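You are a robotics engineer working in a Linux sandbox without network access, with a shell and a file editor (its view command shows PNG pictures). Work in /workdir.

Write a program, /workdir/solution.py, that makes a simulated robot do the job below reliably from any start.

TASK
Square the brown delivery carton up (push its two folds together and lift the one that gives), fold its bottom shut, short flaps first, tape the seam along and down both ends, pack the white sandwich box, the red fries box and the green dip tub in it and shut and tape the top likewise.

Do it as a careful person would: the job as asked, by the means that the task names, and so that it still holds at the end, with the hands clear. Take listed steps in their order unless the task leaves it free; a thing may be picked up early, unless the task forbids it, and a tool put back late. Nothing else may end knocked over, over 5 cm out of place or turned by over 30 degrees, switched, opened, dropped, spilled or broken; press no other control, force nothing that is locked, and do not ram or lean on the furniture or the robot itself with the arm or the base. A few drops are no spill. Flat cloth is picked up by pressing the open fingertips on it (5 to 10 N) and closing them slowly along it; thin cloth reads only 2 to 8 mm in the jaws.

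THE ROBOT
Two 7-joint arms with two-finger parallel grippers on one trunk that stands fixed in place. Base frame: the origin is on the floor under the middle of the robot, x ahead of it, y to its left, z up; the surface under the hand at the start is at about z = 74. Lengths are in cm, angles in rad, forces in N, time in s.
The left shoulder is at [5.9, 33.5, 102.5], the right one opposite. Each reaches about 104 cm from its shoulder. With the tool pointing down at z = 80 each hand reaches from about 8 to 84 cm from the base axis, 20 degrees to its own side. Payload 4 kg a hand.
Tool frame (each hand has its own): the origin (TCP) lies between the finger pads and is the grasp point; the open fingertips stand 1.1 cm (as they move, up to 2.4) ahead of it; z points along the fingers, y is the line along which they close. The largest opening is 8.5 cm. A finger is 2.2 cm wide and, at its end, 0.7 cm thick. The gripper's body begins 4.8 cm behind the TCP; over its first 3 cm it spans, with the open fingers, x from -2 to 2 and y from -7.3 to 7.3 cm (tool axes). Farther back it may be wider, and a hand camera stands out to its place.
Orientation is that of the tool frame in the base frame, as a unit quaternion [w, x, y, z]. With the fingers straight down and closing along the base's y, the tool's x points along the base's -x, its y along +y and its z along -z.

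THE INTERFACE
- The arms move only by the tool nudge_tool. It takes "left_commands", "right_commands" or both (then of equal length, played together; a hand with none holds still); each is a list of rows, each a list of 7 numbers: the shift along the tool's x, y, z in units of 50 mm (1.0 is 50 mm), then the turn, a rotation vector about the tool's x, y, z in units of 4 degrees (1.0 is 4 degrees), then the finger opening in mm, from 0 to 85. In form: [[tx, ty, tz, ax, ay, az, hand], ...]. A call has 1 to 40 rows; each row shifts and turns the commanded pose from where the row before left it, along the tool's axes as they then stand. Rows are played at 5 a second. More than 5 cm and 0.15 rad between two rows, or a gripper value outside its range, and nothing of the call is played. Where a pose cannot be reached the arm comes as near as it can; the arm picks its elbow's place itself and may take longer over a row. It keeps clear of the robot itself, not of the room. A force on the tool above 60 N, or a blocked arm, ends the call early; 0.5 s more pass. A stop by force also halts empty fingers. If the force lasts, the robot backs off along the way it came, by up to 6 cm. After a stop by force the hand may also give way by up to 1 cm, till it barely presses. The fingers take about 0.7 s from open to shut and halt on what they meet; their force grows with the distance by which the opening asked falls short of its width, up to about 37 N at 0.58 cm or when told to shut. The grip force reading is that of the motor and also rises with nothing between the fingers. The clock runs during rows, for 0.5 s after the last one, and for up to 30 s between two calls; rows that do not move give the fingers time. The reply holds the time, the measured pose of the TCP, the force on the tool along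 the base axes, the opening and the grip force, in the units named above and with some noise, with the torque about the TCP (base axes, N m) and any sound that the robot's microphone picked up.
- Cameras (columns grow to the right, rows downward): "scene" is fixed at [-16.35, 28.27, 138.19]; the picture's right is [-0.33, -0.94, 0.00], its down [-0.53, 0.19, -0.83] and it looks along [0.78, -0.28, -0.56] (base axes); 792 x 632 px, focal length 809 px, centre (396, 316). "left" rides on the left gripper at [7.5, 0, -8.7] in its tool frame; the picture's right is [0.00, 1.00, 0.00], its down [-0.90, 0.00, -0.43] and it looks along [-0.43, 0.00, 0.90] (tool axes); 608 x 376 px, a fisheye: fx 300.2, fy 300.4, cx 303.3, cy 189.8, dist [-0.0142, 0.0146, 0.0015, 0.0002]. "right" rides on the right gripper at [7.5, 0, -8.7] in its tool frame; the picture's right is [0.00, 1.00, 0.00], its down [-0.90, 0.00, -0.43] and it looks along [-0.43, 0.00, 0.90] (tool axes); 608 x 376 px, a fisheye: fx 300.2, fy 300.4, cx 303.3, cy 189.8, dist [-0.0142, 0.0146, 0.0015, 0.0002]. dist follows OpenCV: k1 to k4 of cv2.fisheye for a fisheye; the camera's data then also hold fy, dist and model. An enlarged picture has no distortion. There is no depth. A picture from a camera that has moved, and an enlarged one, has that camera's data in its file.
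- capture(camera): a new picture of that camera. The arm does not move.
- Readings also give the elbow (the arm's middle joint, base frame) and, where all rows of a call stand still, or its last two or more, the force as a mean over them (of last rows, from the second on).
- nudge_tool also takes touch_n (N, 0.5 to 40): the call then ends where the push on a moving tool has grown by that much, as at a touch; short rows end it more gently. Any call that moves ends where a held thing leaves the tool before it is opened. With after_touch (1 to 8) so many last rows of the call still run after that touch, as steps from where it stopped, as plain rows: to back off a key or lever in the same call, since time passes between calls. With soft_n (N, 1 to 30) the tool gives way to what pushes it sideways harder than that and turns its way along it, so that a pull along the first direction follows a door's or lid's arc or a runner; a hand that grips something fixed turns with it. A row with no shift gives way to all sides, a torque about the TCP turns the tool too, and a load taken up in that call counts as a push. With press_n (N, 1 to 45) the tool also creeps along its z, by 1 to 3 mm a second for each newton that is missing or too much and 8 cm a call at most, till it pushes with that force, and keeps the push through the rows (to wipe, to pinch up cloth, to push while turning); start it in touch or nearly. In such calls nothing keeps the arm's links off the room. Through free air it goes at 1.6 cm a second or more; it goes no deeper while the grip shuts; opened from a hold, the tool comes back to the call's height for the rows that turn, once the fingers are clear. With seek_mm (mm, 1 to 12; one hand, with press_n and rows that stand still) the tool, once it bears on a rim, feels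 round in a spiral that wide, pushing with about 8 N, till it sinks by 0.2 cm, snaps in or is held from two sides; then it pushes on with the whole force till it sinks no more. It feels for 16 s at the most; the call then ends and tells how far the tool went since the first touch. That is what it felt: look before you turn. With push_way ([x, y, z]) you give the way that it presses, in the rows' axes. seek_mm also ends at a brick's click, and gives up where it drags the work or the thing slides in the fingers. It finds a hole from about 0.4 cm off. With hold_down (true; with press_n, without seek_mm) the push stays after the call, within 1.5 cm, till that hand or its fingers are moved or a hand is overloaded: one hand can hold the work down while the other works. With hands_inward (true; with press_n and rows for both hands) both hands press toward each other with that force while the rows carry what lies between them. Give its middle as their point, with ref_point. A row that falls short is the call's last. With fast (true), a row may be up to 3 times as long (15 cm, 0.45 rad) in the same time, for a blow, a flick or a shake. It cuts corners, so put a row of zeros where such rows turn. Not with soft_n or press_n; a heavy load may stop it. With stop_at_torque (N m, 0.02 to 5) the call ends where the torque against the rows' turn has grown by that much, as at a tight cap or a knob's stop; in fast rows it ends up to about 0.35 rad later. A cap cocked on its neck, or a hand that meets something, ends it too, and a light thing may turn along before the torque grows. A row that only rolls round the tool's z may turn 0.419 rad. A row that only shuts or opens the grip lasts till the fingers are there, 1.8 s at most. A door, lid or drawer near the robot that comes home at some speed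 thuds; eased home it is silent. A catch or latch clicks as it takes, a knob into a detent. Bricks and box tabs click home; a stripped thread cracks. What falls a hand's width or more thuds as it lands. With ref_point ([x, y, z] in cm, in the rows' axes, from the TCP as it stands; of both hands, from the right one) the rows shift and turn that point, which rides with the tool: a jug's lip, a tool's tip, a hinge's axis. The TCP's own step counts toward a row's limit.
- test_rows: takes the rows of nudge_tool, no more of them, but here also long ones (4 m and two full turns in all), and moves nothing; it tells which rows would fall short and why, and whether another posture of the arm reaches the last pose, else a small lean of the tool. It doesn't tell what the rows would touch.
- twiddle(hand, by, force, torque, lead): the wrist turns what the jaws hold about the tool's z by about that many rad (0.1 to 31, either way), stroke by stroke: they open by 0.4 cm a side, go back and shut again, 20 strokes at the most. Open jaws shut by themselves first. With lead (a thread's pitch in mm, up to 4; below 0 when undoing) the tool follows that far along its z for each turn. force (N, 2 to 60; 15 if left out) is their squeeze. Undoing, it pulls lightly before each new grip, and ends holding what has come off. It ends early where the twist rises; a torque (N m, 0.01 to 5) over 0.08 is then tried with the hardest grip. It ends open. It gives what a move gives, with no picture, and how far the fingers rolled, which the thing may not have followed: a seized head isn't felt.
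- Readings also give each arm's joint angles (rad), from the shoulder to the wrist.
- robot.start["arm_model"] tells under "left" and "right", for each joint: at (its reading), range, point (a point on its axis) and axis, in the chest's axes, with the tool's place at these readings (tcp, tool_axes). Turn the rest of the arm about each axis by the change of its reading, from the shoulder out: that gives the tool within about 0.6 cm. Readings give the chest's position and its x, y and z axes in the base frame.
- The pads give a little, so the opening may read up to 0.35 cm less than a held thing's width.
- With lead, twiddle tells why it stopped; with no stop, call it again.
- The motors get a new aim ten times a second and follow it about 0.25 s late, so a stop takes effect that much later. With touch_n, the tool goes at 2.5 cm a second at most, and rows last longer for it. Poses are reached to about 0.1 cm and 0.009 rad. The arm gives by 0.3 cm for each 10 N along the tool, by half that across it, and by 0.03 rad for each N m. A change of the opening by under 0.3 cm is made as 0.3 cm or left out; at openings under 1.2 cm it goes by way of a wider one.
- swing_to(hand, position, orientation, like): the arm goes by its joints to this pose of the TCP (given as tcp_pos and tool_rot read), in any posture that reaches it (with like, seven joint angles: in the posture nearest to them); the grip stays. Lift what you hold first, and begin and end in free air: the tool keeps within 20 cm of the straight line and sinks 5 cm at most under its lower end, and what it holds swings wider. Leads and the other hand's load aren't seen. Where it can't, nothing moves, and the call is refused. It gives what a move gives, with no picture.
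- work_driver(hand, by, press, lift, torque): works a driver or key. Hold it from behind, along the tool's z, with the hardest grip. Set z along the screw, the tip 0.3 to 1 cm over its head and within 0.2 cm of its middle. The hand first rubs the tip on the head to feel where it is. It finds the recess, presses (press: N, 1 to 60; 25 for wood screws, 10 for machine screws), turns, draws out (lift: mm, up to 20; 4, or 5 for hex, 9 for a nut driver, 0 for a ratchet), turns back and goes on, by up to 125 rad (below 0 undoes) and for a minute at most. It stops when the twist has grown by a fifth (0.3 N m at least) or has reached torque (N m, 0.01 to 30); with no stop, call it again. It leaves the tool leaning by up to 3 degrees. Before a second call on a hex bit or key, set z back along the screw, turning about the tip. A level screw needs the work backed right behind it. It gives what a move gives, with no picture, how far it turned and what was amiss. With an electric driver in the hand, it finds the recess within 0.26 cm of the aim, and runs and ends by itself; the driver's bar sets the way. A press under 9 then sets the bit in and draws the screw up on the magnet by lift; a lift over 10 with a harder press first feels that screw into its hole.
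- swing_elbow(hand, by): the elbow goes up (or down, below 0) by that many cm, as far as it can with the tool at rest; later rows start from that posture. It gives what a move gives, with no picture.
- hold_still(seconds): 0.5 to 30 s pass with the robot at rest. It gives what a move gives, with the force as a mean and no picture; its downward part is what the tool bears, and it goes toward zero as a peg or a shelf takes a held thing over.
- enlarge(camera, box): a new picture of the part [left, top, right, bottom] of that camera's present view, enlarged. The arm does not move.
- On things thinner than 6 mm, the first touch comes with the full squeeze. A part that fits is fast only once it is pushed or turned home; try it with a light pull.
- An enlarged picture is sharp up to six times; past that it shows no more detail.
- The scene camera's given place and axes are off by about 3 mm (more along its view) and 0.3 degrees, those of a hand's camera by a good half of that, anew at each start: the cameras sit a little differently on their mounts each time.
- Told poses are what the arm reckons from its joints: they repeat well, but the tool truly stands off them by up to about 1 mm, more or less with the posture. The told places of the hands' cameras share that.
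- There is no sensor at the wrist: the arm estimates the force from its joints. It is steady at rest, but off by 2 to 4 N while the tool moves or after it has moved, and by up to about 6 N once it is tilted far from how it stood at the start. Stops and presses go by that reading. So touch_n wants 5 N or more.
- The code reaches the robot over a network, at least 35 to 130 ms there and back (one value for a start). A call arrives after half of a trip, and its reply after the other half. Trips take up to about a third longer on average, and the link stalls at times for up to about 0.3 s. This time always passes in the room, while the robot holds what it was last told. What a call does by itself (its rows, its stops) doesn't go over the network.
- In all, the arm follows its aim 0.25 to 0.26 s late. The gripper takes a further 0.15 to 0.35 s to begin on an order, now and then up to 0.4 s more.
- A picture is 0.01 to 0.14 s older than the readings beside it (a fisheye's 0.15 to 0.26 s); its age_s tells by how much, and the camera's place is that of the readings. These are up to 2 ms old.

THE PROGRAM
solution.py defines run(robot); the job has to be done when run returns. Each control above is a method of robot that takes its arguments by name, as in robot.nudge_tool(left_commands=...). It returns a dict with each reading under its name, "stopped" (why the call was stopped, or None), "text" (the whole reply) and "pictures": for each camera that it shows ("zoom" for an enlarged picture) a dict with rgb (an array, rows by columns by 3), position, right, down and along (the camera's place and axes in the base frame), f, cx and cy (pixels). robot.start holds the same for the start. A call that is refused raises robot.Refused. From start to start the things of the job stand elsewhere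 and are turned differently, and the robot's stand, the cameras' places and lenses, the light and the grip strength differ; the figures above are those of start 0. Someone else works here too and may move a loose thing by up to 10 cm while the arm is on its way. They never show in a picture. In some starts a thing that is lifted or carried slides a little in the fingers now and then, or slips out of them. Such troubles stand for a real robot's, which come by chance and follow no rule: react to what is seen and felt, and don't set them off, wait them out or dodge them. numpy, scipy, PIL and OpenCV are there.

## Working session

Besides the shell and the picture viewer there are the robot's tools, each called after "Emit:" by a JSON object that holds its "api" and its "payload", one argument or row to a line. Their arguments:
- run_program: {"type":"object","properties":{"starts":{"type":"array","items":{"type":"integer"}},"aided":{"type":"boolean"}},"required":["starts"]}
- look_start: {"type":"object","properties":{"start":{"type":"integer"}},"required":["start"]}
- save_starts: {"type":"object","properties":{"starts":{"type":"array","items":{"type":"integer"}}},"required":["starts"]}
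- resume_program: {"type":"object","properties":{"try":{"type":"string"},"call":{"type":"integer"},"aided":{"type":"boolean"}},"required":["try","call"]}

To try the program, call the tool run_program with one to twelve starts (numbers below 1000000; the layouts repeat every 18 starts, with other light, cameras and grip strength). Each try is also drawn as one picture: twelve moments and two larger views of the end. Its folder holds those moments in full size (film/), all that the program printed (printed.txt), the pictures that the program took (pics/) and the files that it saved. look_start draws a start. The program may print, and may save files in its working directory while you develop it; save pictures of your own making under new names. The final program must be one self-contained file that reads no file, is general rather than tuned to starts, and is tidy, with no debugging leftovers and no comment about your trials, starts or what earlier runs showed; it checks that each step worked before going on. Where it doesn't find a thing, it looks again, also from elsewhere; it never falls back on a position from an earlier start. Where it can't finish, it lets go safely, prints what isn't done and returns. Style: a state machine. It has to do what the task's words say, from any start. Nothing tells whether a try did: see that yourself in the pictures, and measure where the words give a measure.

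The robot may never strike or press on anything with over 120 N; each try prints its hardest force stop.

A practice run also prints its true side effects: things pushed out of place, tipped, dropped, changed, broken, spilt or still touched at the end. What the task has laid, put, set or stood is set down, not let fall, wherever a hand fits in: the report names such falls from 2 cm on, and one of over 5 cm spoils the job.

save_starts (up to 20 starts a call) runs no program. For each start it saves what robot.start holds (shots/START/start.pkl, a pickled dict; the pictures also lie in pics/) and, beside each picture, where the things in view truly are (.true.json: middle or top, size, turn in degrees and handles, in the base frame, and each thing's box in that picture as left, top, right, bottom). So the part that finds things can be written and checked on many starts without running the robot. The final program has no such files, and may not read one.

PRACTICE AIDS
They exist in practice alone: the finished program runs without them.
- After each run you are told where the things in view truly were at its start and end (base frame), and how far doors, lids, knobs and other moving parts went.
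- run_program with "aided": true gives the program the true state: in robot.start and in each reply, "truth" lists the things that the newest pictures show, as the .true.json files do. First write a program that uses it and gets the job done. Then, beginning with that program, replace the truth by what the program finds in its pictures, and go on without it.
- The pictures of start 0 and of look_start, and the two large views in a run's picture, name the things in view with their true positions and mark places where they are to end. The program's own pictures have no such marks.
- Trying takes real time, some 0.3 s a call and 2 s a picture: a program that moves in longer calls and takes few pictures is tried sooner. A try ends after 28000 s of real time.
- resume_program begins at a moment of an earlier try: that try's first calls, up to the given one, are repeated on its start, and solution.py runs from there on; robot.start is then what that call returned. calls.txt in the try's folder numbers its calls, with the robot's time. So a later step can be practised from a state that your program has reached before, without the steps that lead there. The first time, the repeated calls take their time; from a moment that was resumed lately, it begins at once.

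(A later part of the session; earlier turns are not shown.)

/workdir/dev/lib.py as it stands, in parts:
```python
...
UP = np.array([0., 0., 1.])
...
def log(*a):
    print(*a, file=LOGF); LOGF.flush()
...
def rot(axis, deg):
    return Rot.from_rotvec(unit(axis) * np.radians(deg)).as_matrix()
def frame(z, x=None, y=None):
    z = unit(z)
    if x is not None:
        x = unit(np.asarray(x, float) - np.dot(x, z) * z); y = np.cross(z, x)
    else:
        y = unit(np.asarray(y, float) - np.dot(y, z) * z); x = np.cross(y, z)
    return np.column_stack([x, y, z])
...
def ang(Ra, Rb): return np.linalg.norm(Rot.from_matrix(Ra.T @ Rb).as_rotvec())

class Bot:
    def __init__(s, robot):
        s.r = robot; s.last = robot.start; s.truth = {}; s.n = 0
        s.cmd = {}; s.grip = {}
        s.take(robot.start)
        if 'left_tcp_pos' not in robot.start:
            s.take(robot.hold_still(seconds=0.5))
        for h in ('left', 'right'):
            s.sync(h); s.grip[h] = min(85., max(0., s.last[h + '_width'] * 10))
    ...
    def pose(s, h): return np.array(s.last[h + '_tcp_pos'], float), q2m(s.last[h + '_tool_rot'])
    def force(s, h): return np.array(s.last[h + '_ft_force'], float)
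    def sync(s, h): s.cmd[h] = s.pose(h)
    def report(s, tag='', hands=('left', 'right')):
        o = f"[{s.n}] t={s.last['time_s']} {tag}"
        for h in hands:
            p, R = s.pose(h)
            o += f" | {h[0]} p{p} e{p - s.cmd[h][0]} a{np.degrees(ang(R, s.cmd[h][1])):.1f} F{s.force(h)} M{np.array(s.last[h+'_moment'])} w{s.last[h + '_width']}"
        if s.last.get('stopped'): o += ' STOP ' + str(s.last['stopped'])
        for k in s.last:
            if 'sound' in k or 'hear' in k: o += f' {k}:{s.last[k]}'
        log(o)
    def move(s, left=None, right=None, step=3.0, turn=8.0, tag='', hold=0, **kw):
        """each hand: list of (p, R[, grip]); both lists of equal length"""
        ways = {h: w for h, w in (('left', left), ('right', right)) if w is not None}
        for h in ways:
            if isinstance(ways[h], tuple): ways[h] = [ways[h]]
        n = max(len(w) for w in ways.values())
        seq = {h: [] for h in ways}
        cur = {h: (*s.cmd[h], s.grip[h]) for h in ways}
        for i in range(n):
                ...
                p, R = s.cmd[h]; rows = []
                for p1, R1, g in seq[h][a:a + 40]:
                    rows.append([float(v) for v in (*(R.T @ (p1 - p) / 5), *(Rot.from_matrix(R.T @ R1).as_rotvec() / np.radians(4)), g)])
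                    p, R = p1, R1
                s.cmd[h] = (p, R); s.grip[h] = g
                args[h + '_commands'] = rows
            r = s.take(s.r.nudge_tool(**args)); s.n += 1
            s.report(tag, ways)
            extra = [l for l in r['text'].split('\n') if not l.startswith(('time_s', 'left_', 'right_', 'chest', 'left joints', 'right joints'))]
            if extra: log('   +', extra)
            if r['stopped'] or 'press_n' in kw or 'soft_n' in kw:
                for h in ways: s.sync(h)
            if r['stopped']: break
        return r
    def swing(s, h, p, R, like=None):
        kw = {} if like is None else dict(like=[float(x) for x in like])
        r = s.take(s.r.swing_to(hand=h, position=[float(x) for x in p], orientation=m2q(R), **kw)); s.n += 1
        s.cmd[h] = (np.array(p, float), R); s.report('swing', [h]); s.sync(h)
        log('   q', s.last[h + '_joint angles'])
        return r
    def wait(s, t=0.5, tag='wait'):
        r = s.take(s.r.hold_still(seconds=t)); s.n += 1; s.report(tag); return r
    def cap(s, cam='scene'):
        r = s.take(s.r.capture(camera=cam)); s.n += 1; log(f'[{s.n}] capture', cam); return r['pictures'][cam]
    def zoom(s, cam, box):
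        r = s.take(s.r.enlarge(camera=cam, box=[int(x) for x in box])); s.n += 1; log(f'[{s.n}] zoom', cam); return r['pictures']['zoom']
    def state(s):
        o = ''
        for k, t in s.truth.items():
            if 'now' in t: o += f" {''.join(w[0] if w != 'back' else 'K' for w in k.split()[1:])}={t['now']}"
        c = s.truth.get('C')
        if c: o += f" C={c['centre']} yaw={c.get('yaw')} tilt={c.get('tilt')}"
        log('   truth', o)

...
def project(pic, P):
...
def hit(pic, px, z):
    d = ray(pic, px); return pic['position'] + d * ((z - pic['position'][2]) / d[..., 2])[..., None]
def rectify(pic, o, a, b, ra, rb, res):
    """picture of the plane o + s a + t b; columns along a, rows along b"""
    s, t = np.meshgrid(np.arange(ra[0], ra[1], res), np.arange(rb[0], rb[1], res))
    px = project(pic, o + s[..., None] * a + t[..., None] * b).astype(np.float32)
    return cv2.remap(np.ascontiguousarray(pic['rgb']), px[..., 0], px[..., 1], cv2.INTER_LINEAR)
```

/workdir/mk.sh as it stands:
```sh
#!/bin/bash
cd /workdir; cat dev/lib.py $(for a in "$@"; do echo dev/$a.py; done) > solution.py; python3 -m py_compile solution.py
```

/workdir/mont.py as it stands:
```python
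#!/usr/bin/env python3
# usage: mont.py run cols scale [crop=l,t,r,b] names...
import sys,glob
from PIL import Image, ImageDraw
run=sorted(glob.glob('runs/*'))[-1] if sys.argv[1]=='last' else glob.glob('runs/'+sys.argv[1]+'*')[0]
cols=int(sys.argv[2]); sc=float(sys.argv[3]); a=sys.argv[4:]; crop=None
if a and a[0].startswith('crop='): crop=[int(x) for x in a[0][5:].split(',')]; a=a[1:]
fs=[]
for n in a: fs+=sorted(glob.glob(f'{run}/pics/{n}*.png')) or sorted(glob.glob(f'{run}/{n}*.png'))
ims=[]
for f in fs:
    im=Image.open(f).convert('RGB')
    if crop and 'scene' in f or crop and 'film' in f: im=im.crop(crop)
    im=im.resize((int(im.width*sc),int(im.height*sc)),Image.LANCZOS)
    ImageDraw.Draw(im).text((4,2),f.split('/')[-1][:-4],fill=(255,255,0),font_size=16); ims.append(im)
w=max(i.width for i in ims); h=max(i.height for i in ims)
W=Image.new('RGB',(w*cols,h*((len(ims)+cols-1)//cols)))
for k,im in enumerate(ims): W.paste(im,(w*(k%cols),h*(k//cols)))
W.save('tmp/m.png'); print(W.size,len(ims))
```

View /workdir/tmp/m.png

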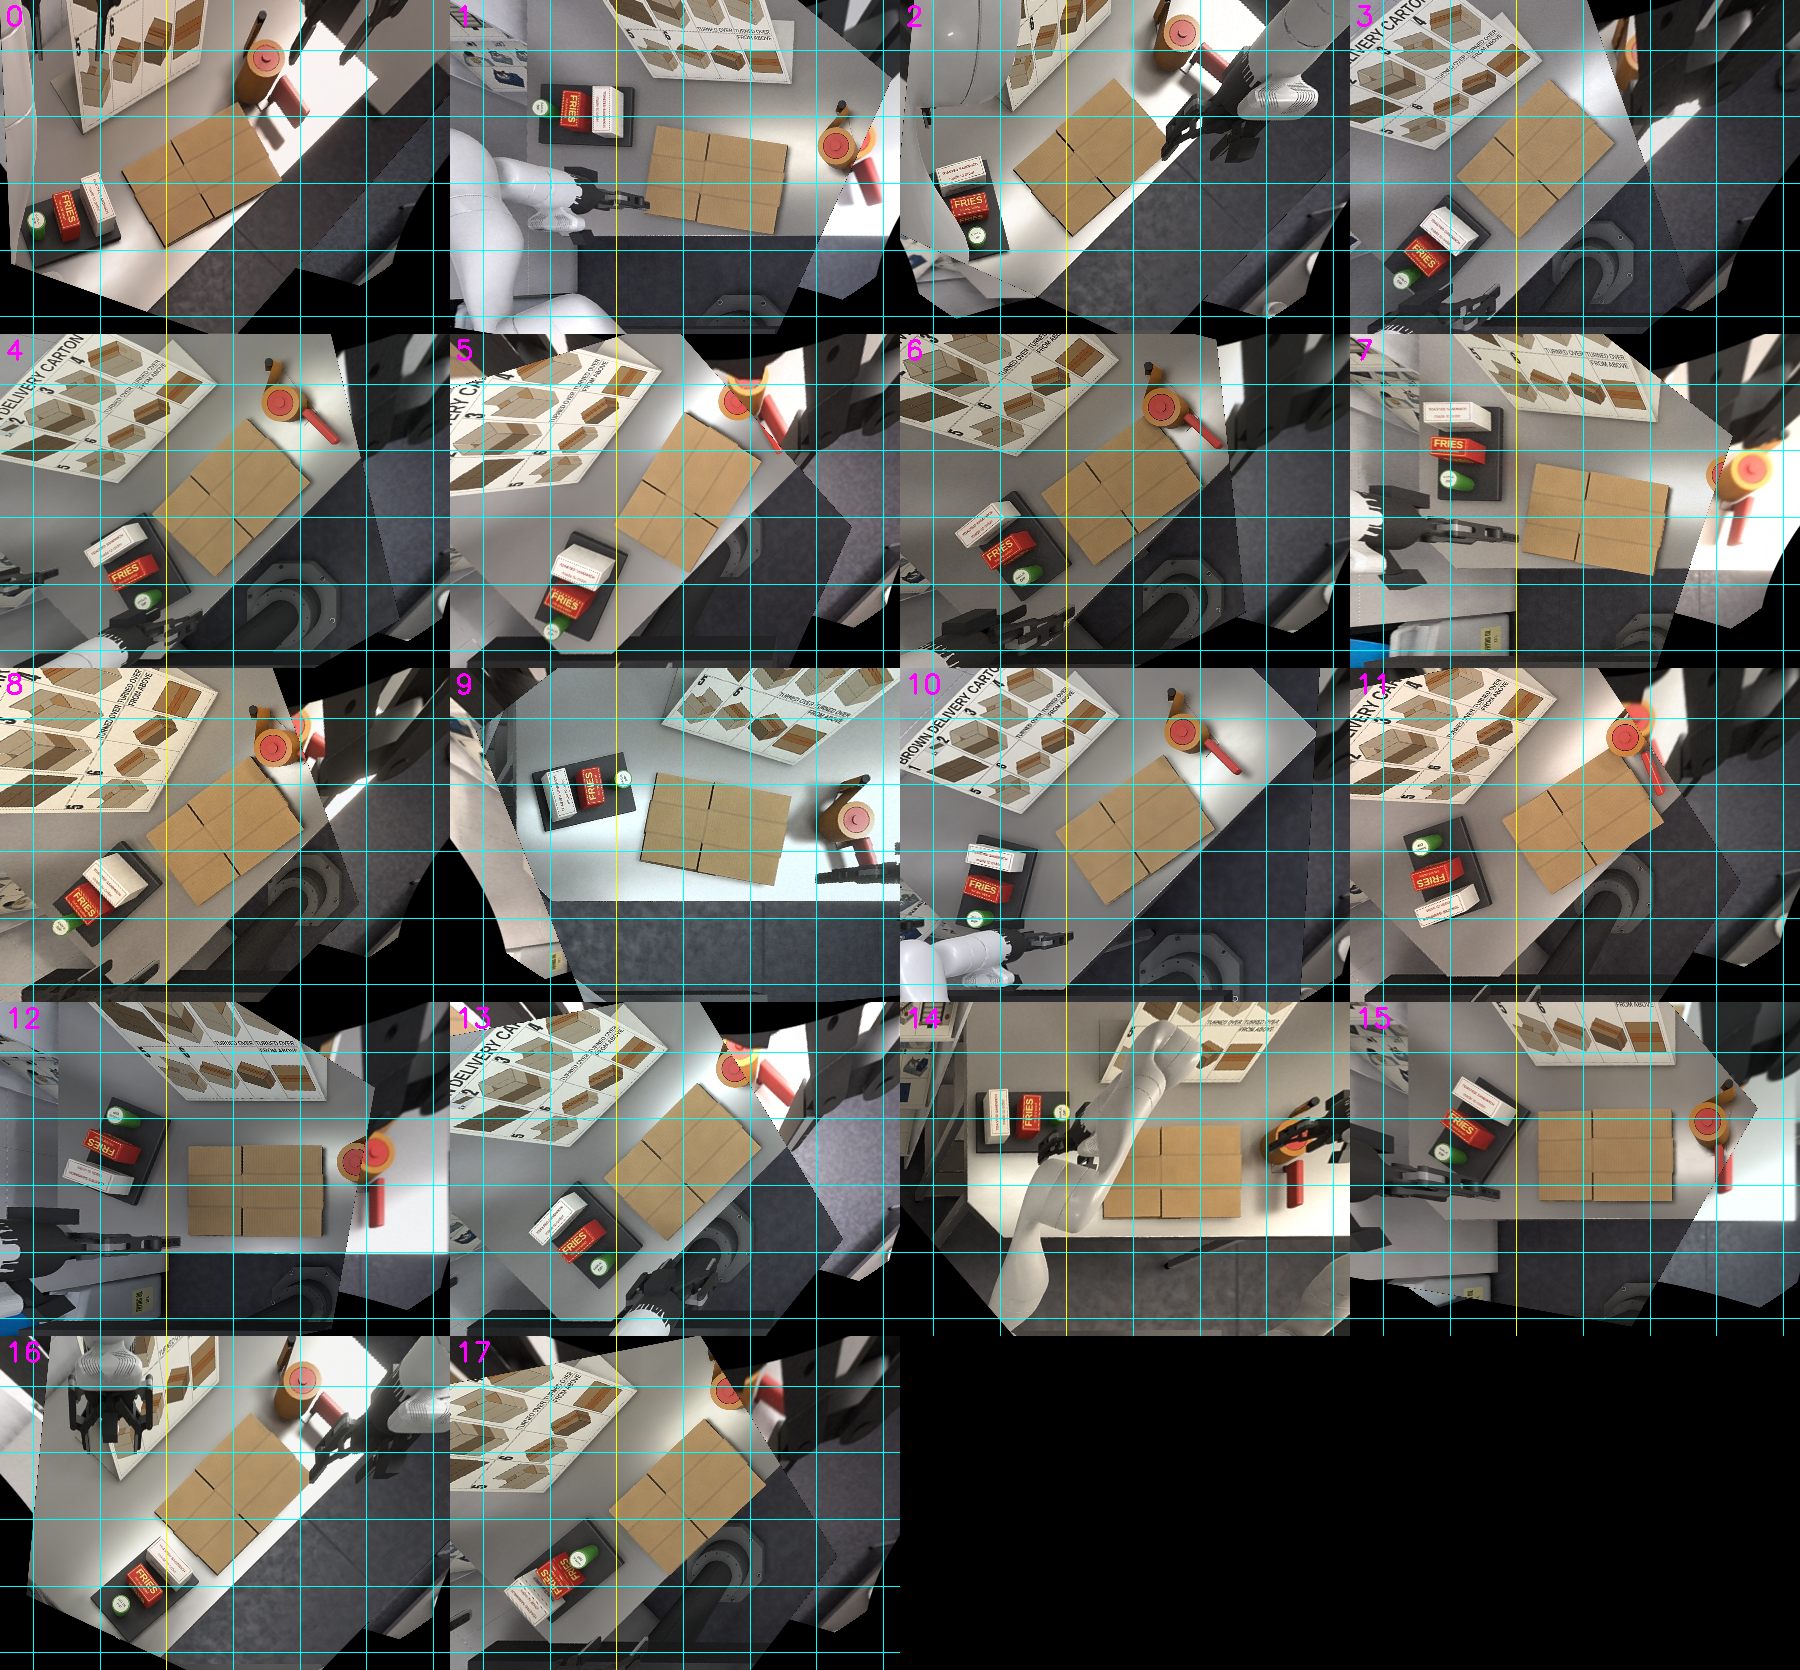

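```bash
cd /workdir; cat > dev/util.py <<'EOF'
import glob
from PIL import Image
def loadpic(path):
    path=glob.glob(path+'*.png')[0][:-4]
    d=json.load(open(path+'.json'))
    d={k:(np.array(v) if isinstance(v,list) else v) for k,v in d.items()}
    d['rgb']=np.array(Image.open(path+'.png').convert('RGB')); return d
def gridded(im,ra,rb,res,step=1):
    im=im.copy(); ov=im.copy()
    for x in np.arange(np.ceil(ra[0]/step)*step,ra[1],step):
        c=int(round((x-ra[0])/res)); cv2.line(ov,(c,0),(c,im.shape[0]),(0,255,255),1)
        cv2.putText(im,f'{x:g}',(c+1,10),0,.35,(255,255,0),1);cv2.putText(ov,f'{x:g}',(c+1,10),0,.35,(255,255,0),1)
    for y in np.arange(np.ceil(rb[0]/step)*step,rb[1],step):
        c=int(round((y-rb[0])/res)); cv2.line(ov,(0,c),(im.shape[1],c),(0,255,255),1)
        cv2.putText(im,f'{y:g}',(0,c-1),0,.35,(255,255,0),1);cv2.putText(ov,f'{y:g}',(0,c-1),0,.35,(255,255,0),1)
    return cv2.addWeighted(im,.7,ov,.3,0)
EOF
cat > dev/k3.py <<'EOF'
p=loadpic('runs/002_start4/pics/006_zoom')
for n,px,z in [('hub',(392,216),79.8),('roller',(669,212),79.5),('blade tip',(610,182),79.5),('handle end',(65,490),78.6),('handle front',(310,343),78.6),('plate',(220,333),74.2),('plate2',(296,434),74.2),('plate3',(551,310),74.2),('roller bottom',(648,290),74.5)]:
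    print(n,hit(p,px,z))
a=np.radians(45);A=np.array([np.cos(a),np.sin(a),0]);B=-np.cross(UP,A)
o=hit(p,(392,216),79.8)
ims=[]
for z in (79.5,74.2):
    o[2]=z; ims.append(gridded(rectify(p,o,A,B,(-20,18),(-9,9),.03),(-20,18),(-9,9),.03))
Image.fromarray(np.vstack(ims)).save('tmp/m.png')
EOF
cat dev/lib.py dev/util.py dev/k3.py > tmp/t.py; python3 tmp/t.py; grep -A22 "tape gun" shots/14/pics/000_scene.true.json | tr -d ' \n' | cut -c1-400
```

```text
hub [ 94.05 -36.44  79.8 ]
roller [105.71 -33.26  79.5 ]
blade tip [103.15 -32.38  79.5 ]
handle end [ 82.57 -51.3   78.6 ]
handle front [ 91.44 -42.55  78.6 ]
plate [ 87.87 -40.78  74.2 ]
plate2 [ 91.72 -44.66  74.2 ]
plate3 [102.   -36.22  74.2 ]
roller bottom [106.08 -34.39  74.5 ]
{"time_s":0.0,"things":[{"name":"browndeliverycarton","centre":[63.5,-22.5,74.2],"size":[24.0,10.1,0.4],"yaw":-90.0,"tilt":0,"foot_top_z":[74.0,74.3]},{"name":"whitesandwichbox","centre":[79.0,22.5,77.3],"size":[13.5,5.6,4.3],"yaw":2.0,"tilt":0,"foot_top_z":[75.2,79.5],"box":[204,406,277,472]},{"name":"browndeliverycartoninside","top":[59.0,-22.5,82.8],"size":[22.8,15.8],"yaw":-90.0},{"name":"redf
```

View /workdir/tmp/m.png

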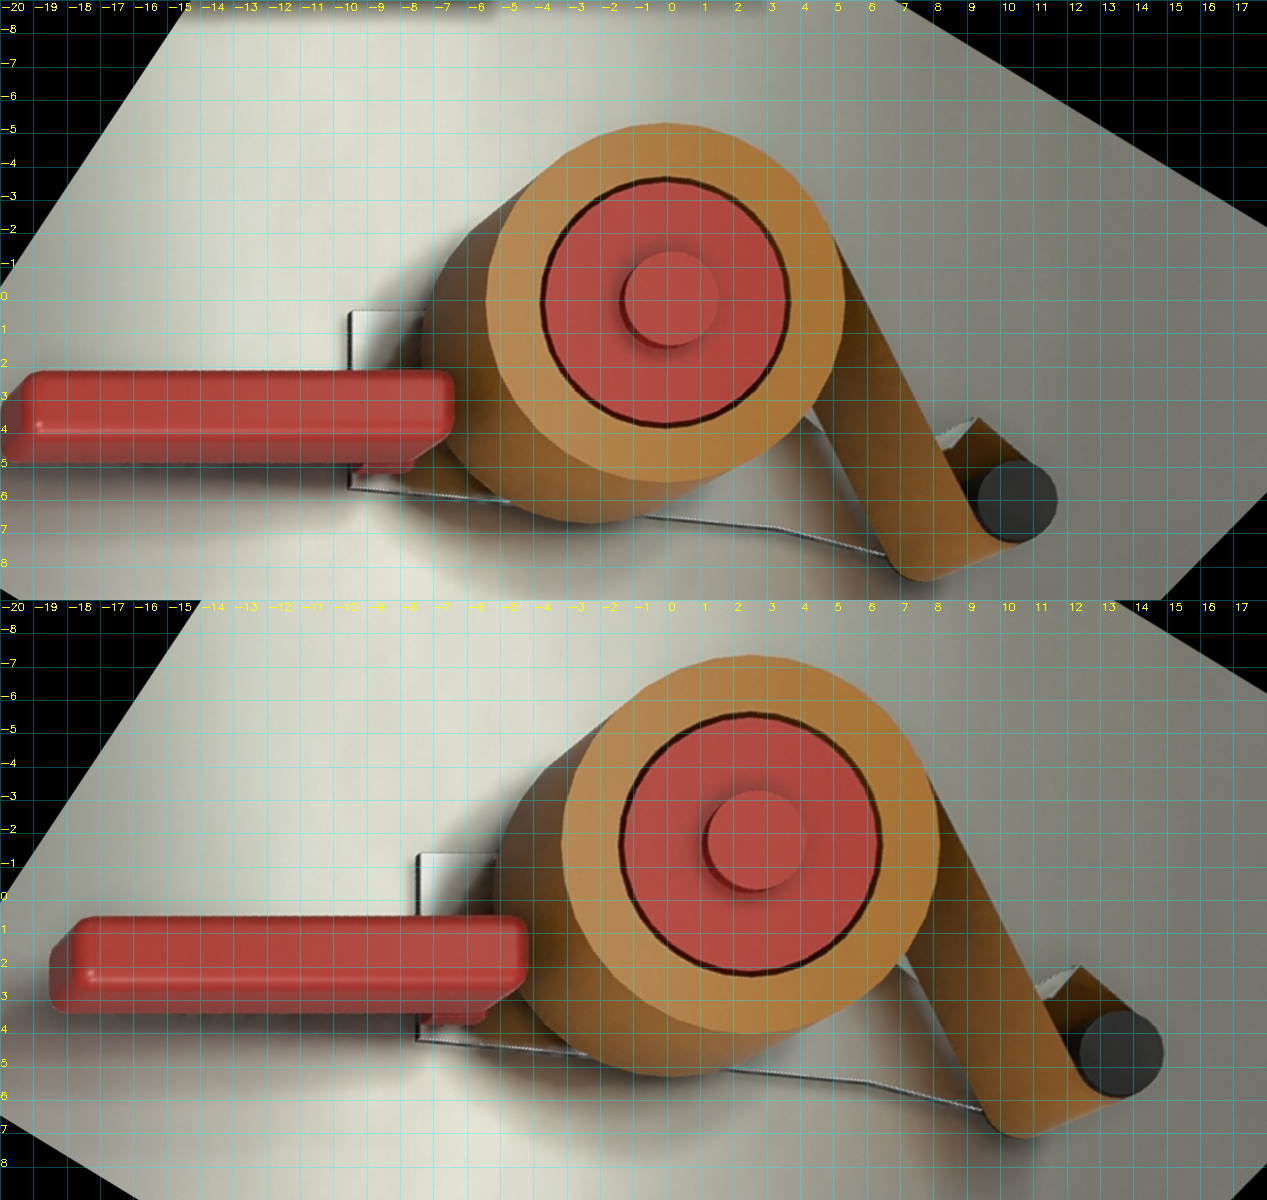

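```bash
cd /workdir; python3 - <<'EOF'
s=open('dev/lib.py').read()
a=s.index("    def report("); b=s.index("    def move(")
s=s[:a]+'''    def report(s, tag='', hands=('left', 'right')):
        o = f"[{s.n}] {tag}"
        B = s.basis
        f = lambda v, n=1: '(' + ' '.join(f'{x:.{n}f}' for x in v) + ')'
        for h in hands:
            p, R = s.pose(h)
            o += f" |{h[0]} p{f((p - s.org) @ B)} e{f((p - s.cmd[h][0]) @ B)} a{np.degrees(ang(R, s.cmd[h][1])):.0f} F{f(s.force(h) @ B)} M{f(np.array(s.last[h+'_moment']) @ B, 2)} w{s.last[h + '_width']}"
        if s.last.get('stopped'): o += ' STOP ' + str(s.last['stopped'])[10:70]
        log(o)
'''+s[b:]
s=s.replace("s.cmd = {}; s.grip = {}","s.cmd = {}; s.grip = {}; s.basis = np.eye(3); s.org = np.zeros(3)")
s=s.replace("'chest', 'left joints', 'right joints'))]","'chest', 'left joints', 'right joints', 'stop'))]")
s=s.replace("""                for h in ways: s.sync(h)
            if r['stopped']: break""","""                for h in (s.cmd if 'measured one' in str(r['stopped']) else ways): s.sync(h)
            if r['stopped']: break""")
s=s.replace("s.n += 1; log(f'[{s.n}] capture', cam); return","s.n += 1; return").replace("s.n += 1; log(f'[{s.n}] zoom', cam); return","s.n += 1; return")
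s=s.replace("""if 'now' in t: o +=""","""if 'now' in t and (abs(t['now']) > 1.5) and 'back wall' not in k and 'right wall' not in k: o +=""")
s=s.replace("    def state(s):","""    def look(s, p, size=40, cam='scene'):
        pic = s.r.start['pictures'].get(cam) if cam == 'scene' else None
        if pic is None:
            if not hasattr(s, 'scene'): s.scene = s.cap('scene')
            pic = s.scene
        c = project(pic, p); r = pic['f'] * size / 2 / np.linalg.norm(p - pic['position'])
        c = np.clip(c, [r * 1.25, r], [792 - r * 1.25, 632 - r])
        return s.zoom(cam, [max(0, c[0] - r * 1.25), max(0, c[1] - r), min(792, c[0] + r * 1.25), min(632, c[1] + r)])
    def state(s):""")
open('dev/lib.py','w').write(s)
EOF
cat > dev/exp2.py <<'EOF'
def run(robot):
    b = Bot(robot)
    c = b.truth['C']; O = np.array(c['centre']); O[2] = 74.
    a = np.radians(c['yaw']); u = np.array([np.cos(a), np.sin(a), 0]); v = np.cross(UP, u)
    b.org = O; b.basis = np.column_stack([u, v, UP])
    P = lambda x, y, z: O + x * u + y * v + z * UP
    if abs(O[0] - 58.5) < .2: square(b, P, u, v)
    else: gun(b, P, u, v)
def square(b, P, u, v):
    def L(x, z, t):
        R = rot(v, -t) @ frame(-UP, x=-u); return (P(x, 0, z) - 1.87 * R[:, 2] + 1.1 * R[:, 0], R, 60)
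    def Rr(x, z, t):
        R = rot(v, t) @ frame(-UP, x=u); return (P(x, 0, z) - 1.87 * R[:, 2] + 1.1 * R[:, 0], R, 60)
    b.swing('left', *L(-13, 20, 10)[:2]); b.swing('right', *Rr(30, 20, 15)[:2])
    b.move(left=[L(-13, 3, 10), L(-13, .5, 10)], right=[Rr(30, 3, 15), Rr(30, 1., 15)], step=2)
    b.move(left=L(-12, .5, 10), right=Rr(28.5, 1., 15), step=.3); b.state()
    def at(th, d): 
        return Rr(-12 + d * np.cos(np.radians(th)), .45 + d * np.sin(np.radians(th)), 15)
    b.move(left=[L(-11.8, .5, 10 + t) for t in (3, 6, 9, 12)], right=[at(t, 40.5) for t in (3, 6, 9, 12)], step=.7); b.state()
    for d in (40, 39.5, 39, 38.5, 38, 37.5):
        b.move(left=L(-11.8, .5, 22), right=at(12, d), step=.3); b.state()
        if b.truth['C left wall']['now'] > 8: break
    b.cap()
    for t in (40, 50, 60, 70, 80, 90, 100, 110, 115):
        th = np.radians(t)
        b.move(left=L(-12, .5, 22), right=Rr(12 + 17 * np.cos(th) - .4, .4 + 17 * np.sin(th), 15), step=.7, tag=str(t)); b.state()
        if t in (60, 90): b.cap()
    b.cap()
    b.move(right=Rr(17, 17, 15), step=.7); b.state()
    b.wait(3); b.cap(); b.state()
def gun(b, P, u, v):
    hub = np.array([71.15, -63.1, 77.]); xg = np.array([1., 0, 0]); G0 = np.column_stack([xg, np.cross(UP, xg), UP])
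    t = np.radians(45)
    Rt = frame([np.sin(t), 0, -np.cos(t)], x=[np.cos(t), 0, np.sin(t)])
    grip = np.array([-9.5, -2.8, 0]); roller = np.array([10.5, -6, 0])
    b.swing('right', hub + [-8, -2.8, 18], frame(-UP, x=xg)); b.cap('right'); b.zoom('right', [150, 0, 450, 300])
    b.move(right=[(hub + grip - 8 * Rt[:, 2], Rt, 50), (hub + grip, Rt, 50)], step=2); b.cap('right')
    b.move(right=(None, None, 0)); b.wait(); b.cap('right')
    b.move(right=(hub + grip + [0, 0, 6], None), step=1, hold=3); b.cap('right')
    b.move(right=(hub + grip + [0, 10, 28], None), step=2, hold=3); b.cap('right')
    def T(p, d, lean):
        # roller centre at p, travelling along d, handle leaning forward by lean
        zg = np.cross(-UP, -d); G = rot(zg, lean) @ np.column_stack([-UP, -d, zg])
        if (G[:, 0] @ d) * lean > 0: G = rot(zg, -lean) @ np.column_stack([-UP, -d, zg])
        return (p + G @ (grip - roller), G @ Rt)
    d = -v
    b.move(right=T(P(20, 9, 12), d, 20), step=2, turn=6, hold=3); b.cap('right')
    Rl = rot(v, -30) @ frame(-UP, x=-u)
    b.swing('left', P(6, 0, 20), Rl)
    b.move(left=(P(8, 0, 5), Rl, 60)); b.move(left=(P(8, 0, 2.8), Rl, 60), step=.3); b.cap('left'); b.cap()
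    b.move(right=T(P(20, 9, 5), d, 20), step=2)
    b.move(right=T(P(20, 9, 1), d, 20), step=.4, touch_n=6); b.cap('right')
    z = (b.pose('right')[0] - T(P(20, 9, 0), d, 20)[0])[2] - .3; log('z', z)
    for y in (9, 8, 6, 3, 0, -4):
        b.move(right=T(P(20, y, z), d, 20), step=.5, hold=3)
    b.look(P(20, 0, 2), 30); b.cap('right')
    b.move(right=T(P(20, -8, z + 5), d, 20), step=.5, hold=3); b.look(P(20, 0, 2), 30); b.cap('right')
    b.move(right=T(P(20, -8, z + 12), d, 20), step=.5, hold=3); b.look(P(20, 0, 2), 30); b.cap('right'); b.state()
EOF
./mk.sh exp2
```

```text
(no output)
```

Emit:
{"api": "run_program", "payload": {
  "starts": [12,14],
  "aided": true
}}

```text
start 12: the program ran to its end; ended at 56 s after 23 calls; force stops 0; side effects: order carton right is still touched; picture: runs/005_start12/film.png
truly, at the start (base frame, cm): brown delivery carton middle [58.5, -17.5, 74.2], turned -90.0 degrees; white sandwich box middle [61.9, 16.9, 77.3], turned 70.0 degrees; brown delivery carton inside top [54.0, -17.5, 82.8], turned -90.0 degrees; red fries box middle [70.8, 13.4, 77.2], turned 65.0 degrees; green dip tub middle [79.1, 10.1, 77.1], turned 68.0 degrees; brown delivery carton back bottom flap middle [49.1, -34.5, 75.2], turned to 0.0 degrees (shut 90.0, open 0.0); brown delivery carton right bottom flap middle [49.5, -38.0, 74.5], turned to -0.0 degrees (shut 90.0, open 0.0); brown delivery carton back wall middle [58.5, -34.5, 75.2], turned to 178.0 degrees (shut 90.0, open 0.0); brown delivery carton front bottom flap middle [49.1, -17.5, 74.2], turned to 0.0 degrees (shut 90.0, open 0.0); brown delivery carton right wall middle [58.5, -38.0, 74.5], turned to 2.0 degrees (shut 90.0, open 0.0); brown delivery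 carton left bottom flap middle [49.5, -14.0, 74.9], turned to 0.0 degrees (shut 90.0, open 0.0); black order board middle [70.3, 13.6, 74.6], turned 68.0 degrees; brown delivery carton left wall middle [58.5, -14.0, 74.9], turned to 2.0 degrees (shut 90.0, open 0.0); brown delivery carton back top flap middle [67.9, -34.5, 75.2], turned to 0.0 degrees (shut 90.0, open 0.0); brown delivery carton right top flap middle [67.5, -38.0, 74.5], turned to -0.0 degrees (shut 90.0, open 0.0); brown delivery carton front top flap middle [67.9, -17.5, 74.2], turned to 0.0 degrees (shut 90.0, open 0.0)
truly, at the end (base frame, cm): brown delivery carton middle [58.5, -20.3, 74.2], turned -90.0 degrees; white sandwich box middle [61.9, 16.9, 77.3], turned 70.0 degrees; brown delivery carton inside top [54.1, -20.3, 82.8], turned -90.0 degrees; red fries box middle [70.8, 13.4, 77.2], turned 65.0 degrees; green dip tub middle [79.1, 10.1, 77.1], turned 68.0 degrees; brown delivery carton left wall middle [58.5, -9.1, 82.8], turned to 83.0 degrees (shut 90.0, open 0.0); brown delivery carton right wall middle [58.5, -33.5, 82.8], turned to 83.0 degrees (shut 90.0, open 0.0); brown delivery carton left top flap middle [67.5, -9.1, 82.8], turned to 0.0 degrees (shut 90.0, open 0.0); brown delivery carton left bottom flap middle [49.5, -9.1, 82.8], turned to 0.0 degrees (shut 90.0, open 0.0); brown delivery carton right bottom flap middle [49.5, -33.5, 82.8], turned to -0.0 degrees (shut 90.0, open 0.0); brown delivery carton right top flap middle [67.5, -33.5, 82.8], turned to -0.0 degrees (shut 90.0, open 0.0); brown delivery carton back wall middle [58.5, -22.4, 91.4], turned to 97.0 degrees (shut 90.0, open 0.0); brown delivery carton back bottom flap middle [49.1, -22.3, 91.4],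 turned to 0.0 degrees (shut 90.0, open 0.0); brown delivery carton back top flap middle [67.9, -22.4, 91.4], turned to 0.0 degrees (shut 90.0, open 0.0); brown delivery carton front top flap middle [67.9, -20.3, 74.2], turned to 0.0 degrees (shut 90.0, open 0.0); brown delivery carton front bottom flap middle [49.1, -20.3, 74.2], turned to 0.0 degrees (shut 90.0, open 0.0)
truly, parts that move: brown delivery carton back bottom flap turns from 90 (shut) to 0 (open) degrees: 0 at the start, 0 to 0 on the way, 0 at the end; brown delivery carton right bottom flap turns from 90 (shut) to 0 (open) degrees: -0 at the start, -0 to -0 on the way, -0 at the end; brown delivery carton back wall turns from 90 (shut) to 0 (open) degrees: 178 at the start, 45 to 178 on the way, 97 at the end; brown delivery carton front bottom flap turns from 90 (shut) to 0 (open) degrees: 0 at the start, 0 to 0 on the way, 0 at the end; brown delivery carton right wall turns from 90 (shut) to 0 (open) degrees: 2 at the start, 2 to 135 on the way, 83 at the end; brown delivery carton left bottom flap turns from 90 (shut) to 0 (open) degrees: 0 at the start, 0 to 0 on the way, 0 at the end; brown delivery carton left wall turns from 90 (shut) to 0 (open) degrees: 2 at the start, 2 to 135 on the way, 83 at the end; brown delivery carton back top flap turns from 90 (shut) to 0 (open) degrees: 0 at the start, 0 to 0 on the way, 0 at the end

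start 14: the program crashed; ended at 28 s after 15 calls; force stops 0; side effects: order gun is still touched; picture: runs/005_start14/film.png
truly, at the start (base frame, cm): brown delivery carton middle [63.5, -22.5, 74.2], turned -90.0 degrees; white sandwich box middle [79.0, 22.5, 77.3], turned 2.0 degrees; brown delivery carton inside top [59.0, -22.5, 82.8], turned -90.0 degrees; red fries box middle [79.0, 13.0, 77.2], turned -3.0 degrees; green dip tub middle [79.0, 4.0, 77.1], turned 0.0 degrees; brown delivery carton back bottom flap middle [54.1, -39.5, 75.2], turned to 0.0 degrees (shut 90.0, open 0.0); brown delivery carton back wall middle [63.5, -39.5, 75.2], turned to 178.0 degrees (shut 90.0, open 0.0); brown delivery carton front bottom flap middle [54.1, -22.5, 74.2], turned to 0.0 degrees (shut 90.0, open 0.0); brown delivery carton back top flap middle [72.9, -39.5, 75.2], turned to 0.0 degrees (shut 90.0, open 0.0); brown delivery carton left bottom flap middle [54.5, -19.0, 74.9], turned to 0.0 degrees (shut 90.0, open 0.0); brown delivery carton left wall middle [63.5, -19.0, 74.9], turned to 2.0 degrees (shut 90.0, open 0.0); brown delivery carton front top flap middle [72.9, -22.5, 74.2], turned to 0.0 degrees (shut 90.0, open 0.0); brown delivery carton left top flap middle [72.5, -19.0, 74.9], turned to 0.0 degrees (shut 90.0, open 0.0); red tape gun middle [67.5, -64.0, 76.9], turned 0.0 degrees; black order board middle [79.0, 13.5, 74.6], turned 0.0 degrees
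truly, at the end (base frame, cm): brown delivery carton middle [63.5, -22.5, 74.2], turned -90.0 degrees; white sandwich box middle [79.0, 22.5, 77.3], turned 2.0 degrees; brown delivery carton inside top [59.0, -22.5, 82.8], turned -90.0 degrees; red fries box middle [79.0, 13.0, 77.2], turned -3.0 degrees; green dip tub middle [79.0, 4.0, 77.1], turned 0.0 degrees; red tape gun middle [72.3, -42.4, 101.2], turned 0.0 degrees; brown delivery carton back top flap middle [72.9, -39.5, 75.2], turned to 0.0 degrees (shut 90.0, open 0.0); brown delivery carton back wall middle [63.5, -39.5, 75.2], turned to 178.0 degrees (shut 90.0, open 0.0); brown delivery carton right top flap middle [72.5, -43.0, 74.5], turned to -0.0 degrees (shut 90.0, open 0.0); brown delivery carton right wall middle [63.5, -43.0, 74.5], turned to 2.0 degrees (shut 90.0, open 0.0); brown delivery carton back bottom flap middle [54.1, -39.5, 75.2], turned to 0.0 degrees (shut 90.0, open 0.0); brown delivery carton right bottom flap middle [54.5, -43.0, 74.5], turned to -0.0 degrees (shut 90.0, open 0.0); brown delivery carton front top flap middle [72.9, -22.5, 74.2], turned to 0.0 degrees (shut 90.0, open 0.0); brown delivery carton left top flap middle [72.5, -19.0, 74.9], turned to 0.0 degrees (shut 90.0, open 0.0); brown delivery carton left wall middle [63.5, -19.0, 74.9], turned to 2.0 degrees (shut 90.0, open 0.0); brown delivery carton front bottom flap middle [54.1, -22.5, 74.2], turned to 0.0 degrees (shut 90.0, open 0.0)
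truly, parts that move: brown delivery carton back bottom flap turns from 90 (shut) to 0 (open) degrees: 0 at the start, 0 to 0 on the way, 0 at the end; brown delivery carton back wall turns from 90 (shut) to 0 (open) degrees: 178 at the start, 178 to 178 on the way, 178 at the end; brown delivery carton front bottom flap turns from 90 (shut) to 0 (open) degrees: 0 at the start, 0 to 0 on the way, 0 at the end; brown delivery carton back top flap turns from 90 (shut) to 0 (open) degrees: 0 at the start, 0 to 0 on the way, 0 at the end; brown delivery carton left bottom flap turns from 90 (shut) to 0 (open) degrees: 0 at the start, 0 to 0 on the way, 0 at the end; brown delivery carton left wall turns from 90 (shut) to 0 (open) degrees: 2 at the start, 2 to 2 on the way, 2 at the end; brown delivery carton front top flap turns from 90 (shut) to 0 (open) degrees: 0 at the start, 0 to 0 on the way, 0 at the end; brown delivery carton left top flap turns from 90 (shut) to 0 (open) degrees: 0 at the start, 0 to 0 on the way, 0 at the end
Traceback (most recent call last):
  File "solution.py", line 206, in run
    else: gun(b, P, u, v)
          ~~~^^^^^^^^^^^^
  File "solution.py", line 247, in gun
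    b.swing('left', P(6, 0, 20), Rl)
    ~~~~~~~^^^^^^^^^^^^^^^^^^^^^^^^^
  File "solution.py", line 94, in swing
    r = s.take(s.r.swing_to(hand=h, position=[float(x) for x in p], orientation=m2q(R), **kw)); s.n += 1
               ~~~~~~~~~~~~^^^^^^^^^^^^^^^^^^^^^^^^^^^^^^^^^^^^^^^^^^^^^^^^^^^^^^^^^^^^^^^^^^
Refused: it found no way there; nothing moved
```

```bash
cd /workdir; for d in $(ls -d runs/* | tail -2); do echo $d; cut -c1-230 $d/log.txt; ls $d/pics | grep png | tr '\n' ' '; done
```

```text
runs/005_start12
[1] swing |l p(-14.4 -0.0 21.7) e(-0.0 -0.0 0.0) a0 F(0.2 -1.7 0.3) M(0.31 0.05 0.07) w8.51
   q [0.744, 0.817, 0.513, 0.983, -0.536, 1.37, -1.864]
[2] swing |r p(31.6 -0.0 21.5) e(0.0 -0.0 -0.0) a0 F(-0.2 -2.6 -1.1) M(0.41 -0.04 -0.29) w8.51
   q [-0.202, 0.74, 0.471, 1.152, -0.531, 1.484, -0.89]
[3]  |l p(-14.3 0.0 2.1) e(0.1 0.0 -0.0) a0 F(0.4 -2.6 0.5) M(0.42 0.10 0.37) w6.05 |r p(31.5 0.0 2.5) e(-0.1 0.0 -0.0) a0 F(-0.0 -2.5 -0.1) M(0.47 0.09 -0.13) w6.05
[4]  |l p(-13.6 0.1 2.1) e(-0.2 0.1 -0.0) a0 F(-3.3 -2.8 0.9) M(0.34 0.04 0.39) w6.05 |r p(30.3 0.0 2.6) e(0.2 0.0 0.1) a0 F(4.1 -3.8 -0.7) M(0.53 -0.11 -0.16) w6.05
   truth  lw=2.0 C=[58.6, -17.3, 74.2] yaw=-90.0 tilt=0
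[5]  |l p(-13.8 0.1 2.1) e(-0.3 0.1 0.3) a0 F(-5.2 -1.4 3.7) M(0.13 0.39 0.04) w6.08 |r p(29.5 0.0 10.5) e(0.3 0.0 0.1) a0 F(4.8 -2.2 0.8) M(0.21 -0.27 -0.19) w6.05
   truth  lw=2.0 C=[58.6, -17.2, 76.8] yaw=-90.0 tilt=11
[6]  |l p(-13.8 0.1 2.2) e(-0.3 0.1 0.3) a0 F(-5.4 -1.4 3.9) M(0.10 0.37 0.07) w6.08 |r p(29.5 0.0 10.5) e(0.8 0.0 0.2) a1 F(9.0 -2.2 1.0) M(0.18 -0.33 -0.05) w6.05
   truth  lw=2.0 C=[58.6, -17.2, 76.8] yaw=-90.0 tilt=11
[7]  |l p(-13.9 0.1 2.2) e(-0.3 0.1 0.3) a0 F(-5.9 -1.6 4.1) M(0.13 0.40 0.08) w6.08 |r p(28.5 0.0 10.3) e(0.3 0.0 0.2) a0 F(4.0 -2.4 0.4) M(0.20 -0.25 -0.01) w6.05
   truth  lw=25.5 C=[58.6, -17.3, 74.7] yaw=-90.0 tilt=1
[9] 40 |l p(-13.9 0.2 2.2) e(-0.2 0.2 0.3) a0 F(-3.2 -1.2 4.2) M(0.10 0.34 0.10) w6.08 |r p(26.4 0.0 12.9) e(0.2 0.0 0.1) a0 F(5.3 -3.6 0.4) M(0.47 0.09 -0.18) w6.05
   truth  lw=41.0 C=[58.6, -17.4, 74.4] yaw=-90.0 tilt=1
[10] 50 |l p(-13.9 0.2 2.2) e(-0.2 0.2 0.3) a0 F(-3.3 -1.3 4.3) M(0.09 0.37 0.08) w6.08 |r p(24.2 -0.0 15.1) e(0.2 -0.0 0.2) a0 F(2.5 -4.0 -0.6) M(0.53 -0.11 -0.04) w6.05
   truth  lw=51.5 C=[58.6, -17.4, 74.4] yaw=-90.0 tilt=1
[11] 60 |l p(-13.9 0.2 2.2) e(-0.2 0.2 0.3) a0 F(-3.1 -1.2 4.1) M(0.08 0.36 0.08) w6.08 |r p(21.7 -0.0 16.8) e(0.0 -0.0 0.1) a0 F(2.3 -3.6 0.6) M(0.64 -0.14 -0.38) w6.05
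   truth  lw=62.3 C=[58.6, -17.5, 74.4] yaw=-90.0 tilt=1
[13] 70 |l p(-13.9 0.2 2.2) e(-0.2 0.2 0.3) a0 F(-3.0 -1.2 4.1) M(0.10 0.38 0.07) w6.08 |r p(18.9 -0.0 18.0) e(-0.1 0.0 0.1) a0 F(1.2 -4.4 0.8) M(0.69 -0.22 -0.29) w6.05
   truth  lw=72.8 C=[58.6, -17.5, 74.4] yaw=-90.0 tilt=1
[14] 80 |l p(-13.9 0.2 2.2) e(-0.2 0.2 0.3) a0 F(-3.2 -1.2 4.2) M(0.08 0.36 0.05) w6.08 |r p(16.1 -0.0 18.7) e(0.0 -0.0 0.0) a0 F(1.4 -2.7 1.6) M(0.49 -0.16 -0.17) w6.05
   truth  lw=82.7 C=[58.6, -17.6, 74.5] yaw=-90.0 tilt=1
[15] 90 |l p(-13.9 0.2 2.2) e(-0.2 0.2 0.3) a1 F(-4.3 -1.1 4.0) M(0.08 -0.15 0.05) w6.08 |r p(13.3 -0.1 19.0) e(0.2 -0.1 0.1) a0 F(2.7 -1.8 0.0) M(0.26 -0.30 -0.26) w6.05
   truth  lw=93.9 C=[58.5, -18.0, 74.5] yaw=-90.0 tilt=2
[17] 100 |l p(-13.9 0.2 2.1) e(-0.2 0.2 0.3) a2 F(-5.9 -2.3 4.4) M(0.06 -0.84 -0.03) w6.08 |r p(10.7 -0.0 18.7) e(0.5 -0.0 0.1) a1 F(9.6 -3.3 0.4) M(0.46 0.07 -0.21) w6.05
   truth  lw=116.3 C=[58.5, -21.9, 75.7] yaw=-90.0 tilt=2
[18] 110 |l p(-14.1 0.4 2.2) e(-0.3 0.4 0.3) a2 F(-8.6 -0.4 3.1) M(-0.00 -1.34 0.07) w6.08 |r p(8.0 -0.0 17.9) e(0.7 -0.0 0.0) a1 F(9.3 -3.6 -0.8) M(0.47 -0.40 -0.22) w6.05
   truth  lw=135.0 C=[58.5, -22.2, 78.0] yaw=-90.0 tilt=9
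[19] 115 |l p(-14.4 0.5 2.2) e(-0.7 0.5 0.3) a4 F(-13.6 -1.3 4.5) M(0.22 -2.03 0.16) w6.08 |r p(7.2 0.1 17.3) e(1.2 0.1 0.0) a1 F(15.5 -2.9 0.3) M(0.48 -0.51 -0.22) w6.05
   truth  lw=135.0 C=[58.6, -20.8, 77.5] yaw=-91.0 tilt=11
[21]  |r p(18.5 0.0 18.8) e(-0.1 0.0 0.2) a0 F(-1.0 -4.2 5.9) M(0.32 -0.20 -0.28) w6.08
   truth  lw=83.0 C=[58.5, -20.3, 74.2] yaw=-90.0 tilt=0
[22] wait |l p(-13.6 0.1 2.2) e(0.2 0.1 0.3) a0 F(-0.8 -1.3 3.2) M(-0.16 0.13 0.36) w6.05 |r p(18.5 0.0 18.8) e(-0.1 0.0 0.2) a0 F(-0.9 -3.8 5.4) M(0.33 -0.21 -0.29) w6.08
   truth  lw=83.0 C=[58.5, -20.3, 74.2] yaw=-90.0 tilt=0
000_left.png 000_right.png 000_scene.png 011_scene.png 015_scene.png 019_scene.png 023_scene.png 027_scene.png runs/005_start14
[1] swing |r p(43.4 -0.4 21.0) e(-0.0 -0.0 -0.0) a0 F(-0.4 1.6 0.5) M(-0.27 0.09 0.07) w8.53
   q [-0.604, 0.984, -0.295, 0.611, 0.244, 1.571, 0.436]
[4]  |r p(43.4 -1.7 3.0) e(-0.0 0.1 -0.0) a0 F(0.8 -0.6 1.0) M(0.00 0.02 0.27) w5.04
[6]  |r p(43.3 -1.7 3.0) e(-0.1 0.1 -0.0) a0 F(0.2 0.3 1.1) M(-0.22 0.10 0.23) w2.21
[7] wait |l p(-41.1 -12.4 31.0) e(0.0 0.0 0.0) a0 F(1.2 -0.6 0.2) M(0.04 0.22 0.04) w8.53 |r p(43.4 -1.7 3.0) e(-0.0 0.1 -0.0) a0 F(0.7 0.2 0.8) M(-0.28 0.00 0.24) w2.21
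[9]  |r p(43.4 -1.8 9.0) e(0.0 0.1 0.0) a0 F(0.8 -0.3 -4.2) M(-0.12 -0.19 0.27) w2.21
[11]  |r p(33.3 -1.9 31.0) e(-0.1 -0.0 0.0) a0 F(0.8 0.9 -3.4) M(-0.35 0.04 0.24) w2.21
[13]  |r p(20.0 5.2 31.9) e(0.0 0.0 0.0) a0 F(1.2 -2.3 -3.9) M(0.21 0.17 -0.28) w2.21
000_left.png 000_right.png 000_scene.png 003_right.png 004_zoom.png 006_right.png 010_right.png 012_right.png 015_right.png 018_right.png 
```

```bash
cd /workdir; ls -l --time-style=full-iso runs/005_start1?/ runs/005_start1?/pics/*.png | cut -c25-110 | head -40; ./mont.py 005_start14 3 1.0 003 004 006 012 015 018
```

```text
 272246 1970-01-01 00:00:00.000000000 +0000 runs/005_start12/pics/000_left.png
 291385 1970-01-01 00:00:00.000000000 +0000 runs/005_start12/pics/000_right.png
 634533 1970-01-01 00:00:00.000000000 +0000 runs/005_start12/pics/000_scene.png
 632918 1970-01-01 00:00:00.000000000 +0000 runs/005_start12/pics/011_scene.png
 620991 1970-01-01 00:00:00.000000000 +0000 runs/005_start12/pics/015_scene.png
 622858 1970-01-01 00:00:00.000000000 +0000 runs/005_start12/pics/019_scene.png
 622260 1970-01-01 00:00:00.000000000 +0000 runs/005_start12/pics/023_scene.png
 626048 1970-01-01 00:00:00.000000000 +0000 runs/005_start12/pics/027_scene.png
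 274754 1970-01-01 00:00:00.000000000 +0000 runs/005_start14/pics/000_left.png
 295732 1970-01-01 00:00:00.000000000 +0000 runs/005_start14/pics/000_right.png
 748255 1970-01-01 00:00:00.000000000 +0000 runs/005_start14/pics/000_scene.png
 281168 1970-01-01 00:00:00.000000000 +0000 runs/005_start14/pics/003_right.png
 424684 1970-01-01 00:00:00.000000000 +0000 runs/005_start14/pics/004_zoom.png
 283774 1970-01-01 00:00:00.000000000 +0000 runs/005_start14/pics/006_right.png
 281706 1970-01-01 00:00:00.000000000 +0000 runs/005_start14/pics/010_right.png
 286464 1970-01-01 00:00:00.000000000 +0000 runs/005_start14/pics/012_right.png
 291939 1970-01-01 00:00:00.000000000 +0000 runs/005_start14/pics/015_right.png
 311362 1970-01-01 00:00:00.000000000 +0000 runs/005_start14/pics/018_right.png



     455 1970-01-01 00:00:00.000000000 +0000 calls.txt
    4096 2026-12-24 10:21:30.654829505 +0000 film
 1206299 1970-01-01 00:00:00.000000000 +0000 film.png
    3778 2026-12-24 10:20:51.278831273 +0000 log.txt
    4096 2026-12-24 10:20:51.255498783 +0000 pics
       0 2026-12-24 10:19:04.260002844 +0000 printed.txt
   14068 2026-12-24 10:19:03.747339008 +0000 solution.py



     260 1970-01-01 00:00:00.000000000 +0000 calls.txt
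    4096 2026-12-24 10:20:39.758831790 +0000 film
 1102992 1970-01-01 00:00:00.000000000 +0000 film.png
     750 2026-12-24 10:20:02.131666161 +0000 log.txt
    4096 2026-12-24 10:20:04.823488867 +0000 pics
     934 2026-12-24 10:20:05.214833342 +0000 printed.txt
   14068 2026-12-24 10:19:04.190047494 +0000 solution.py
(1824, 1216) 6
```

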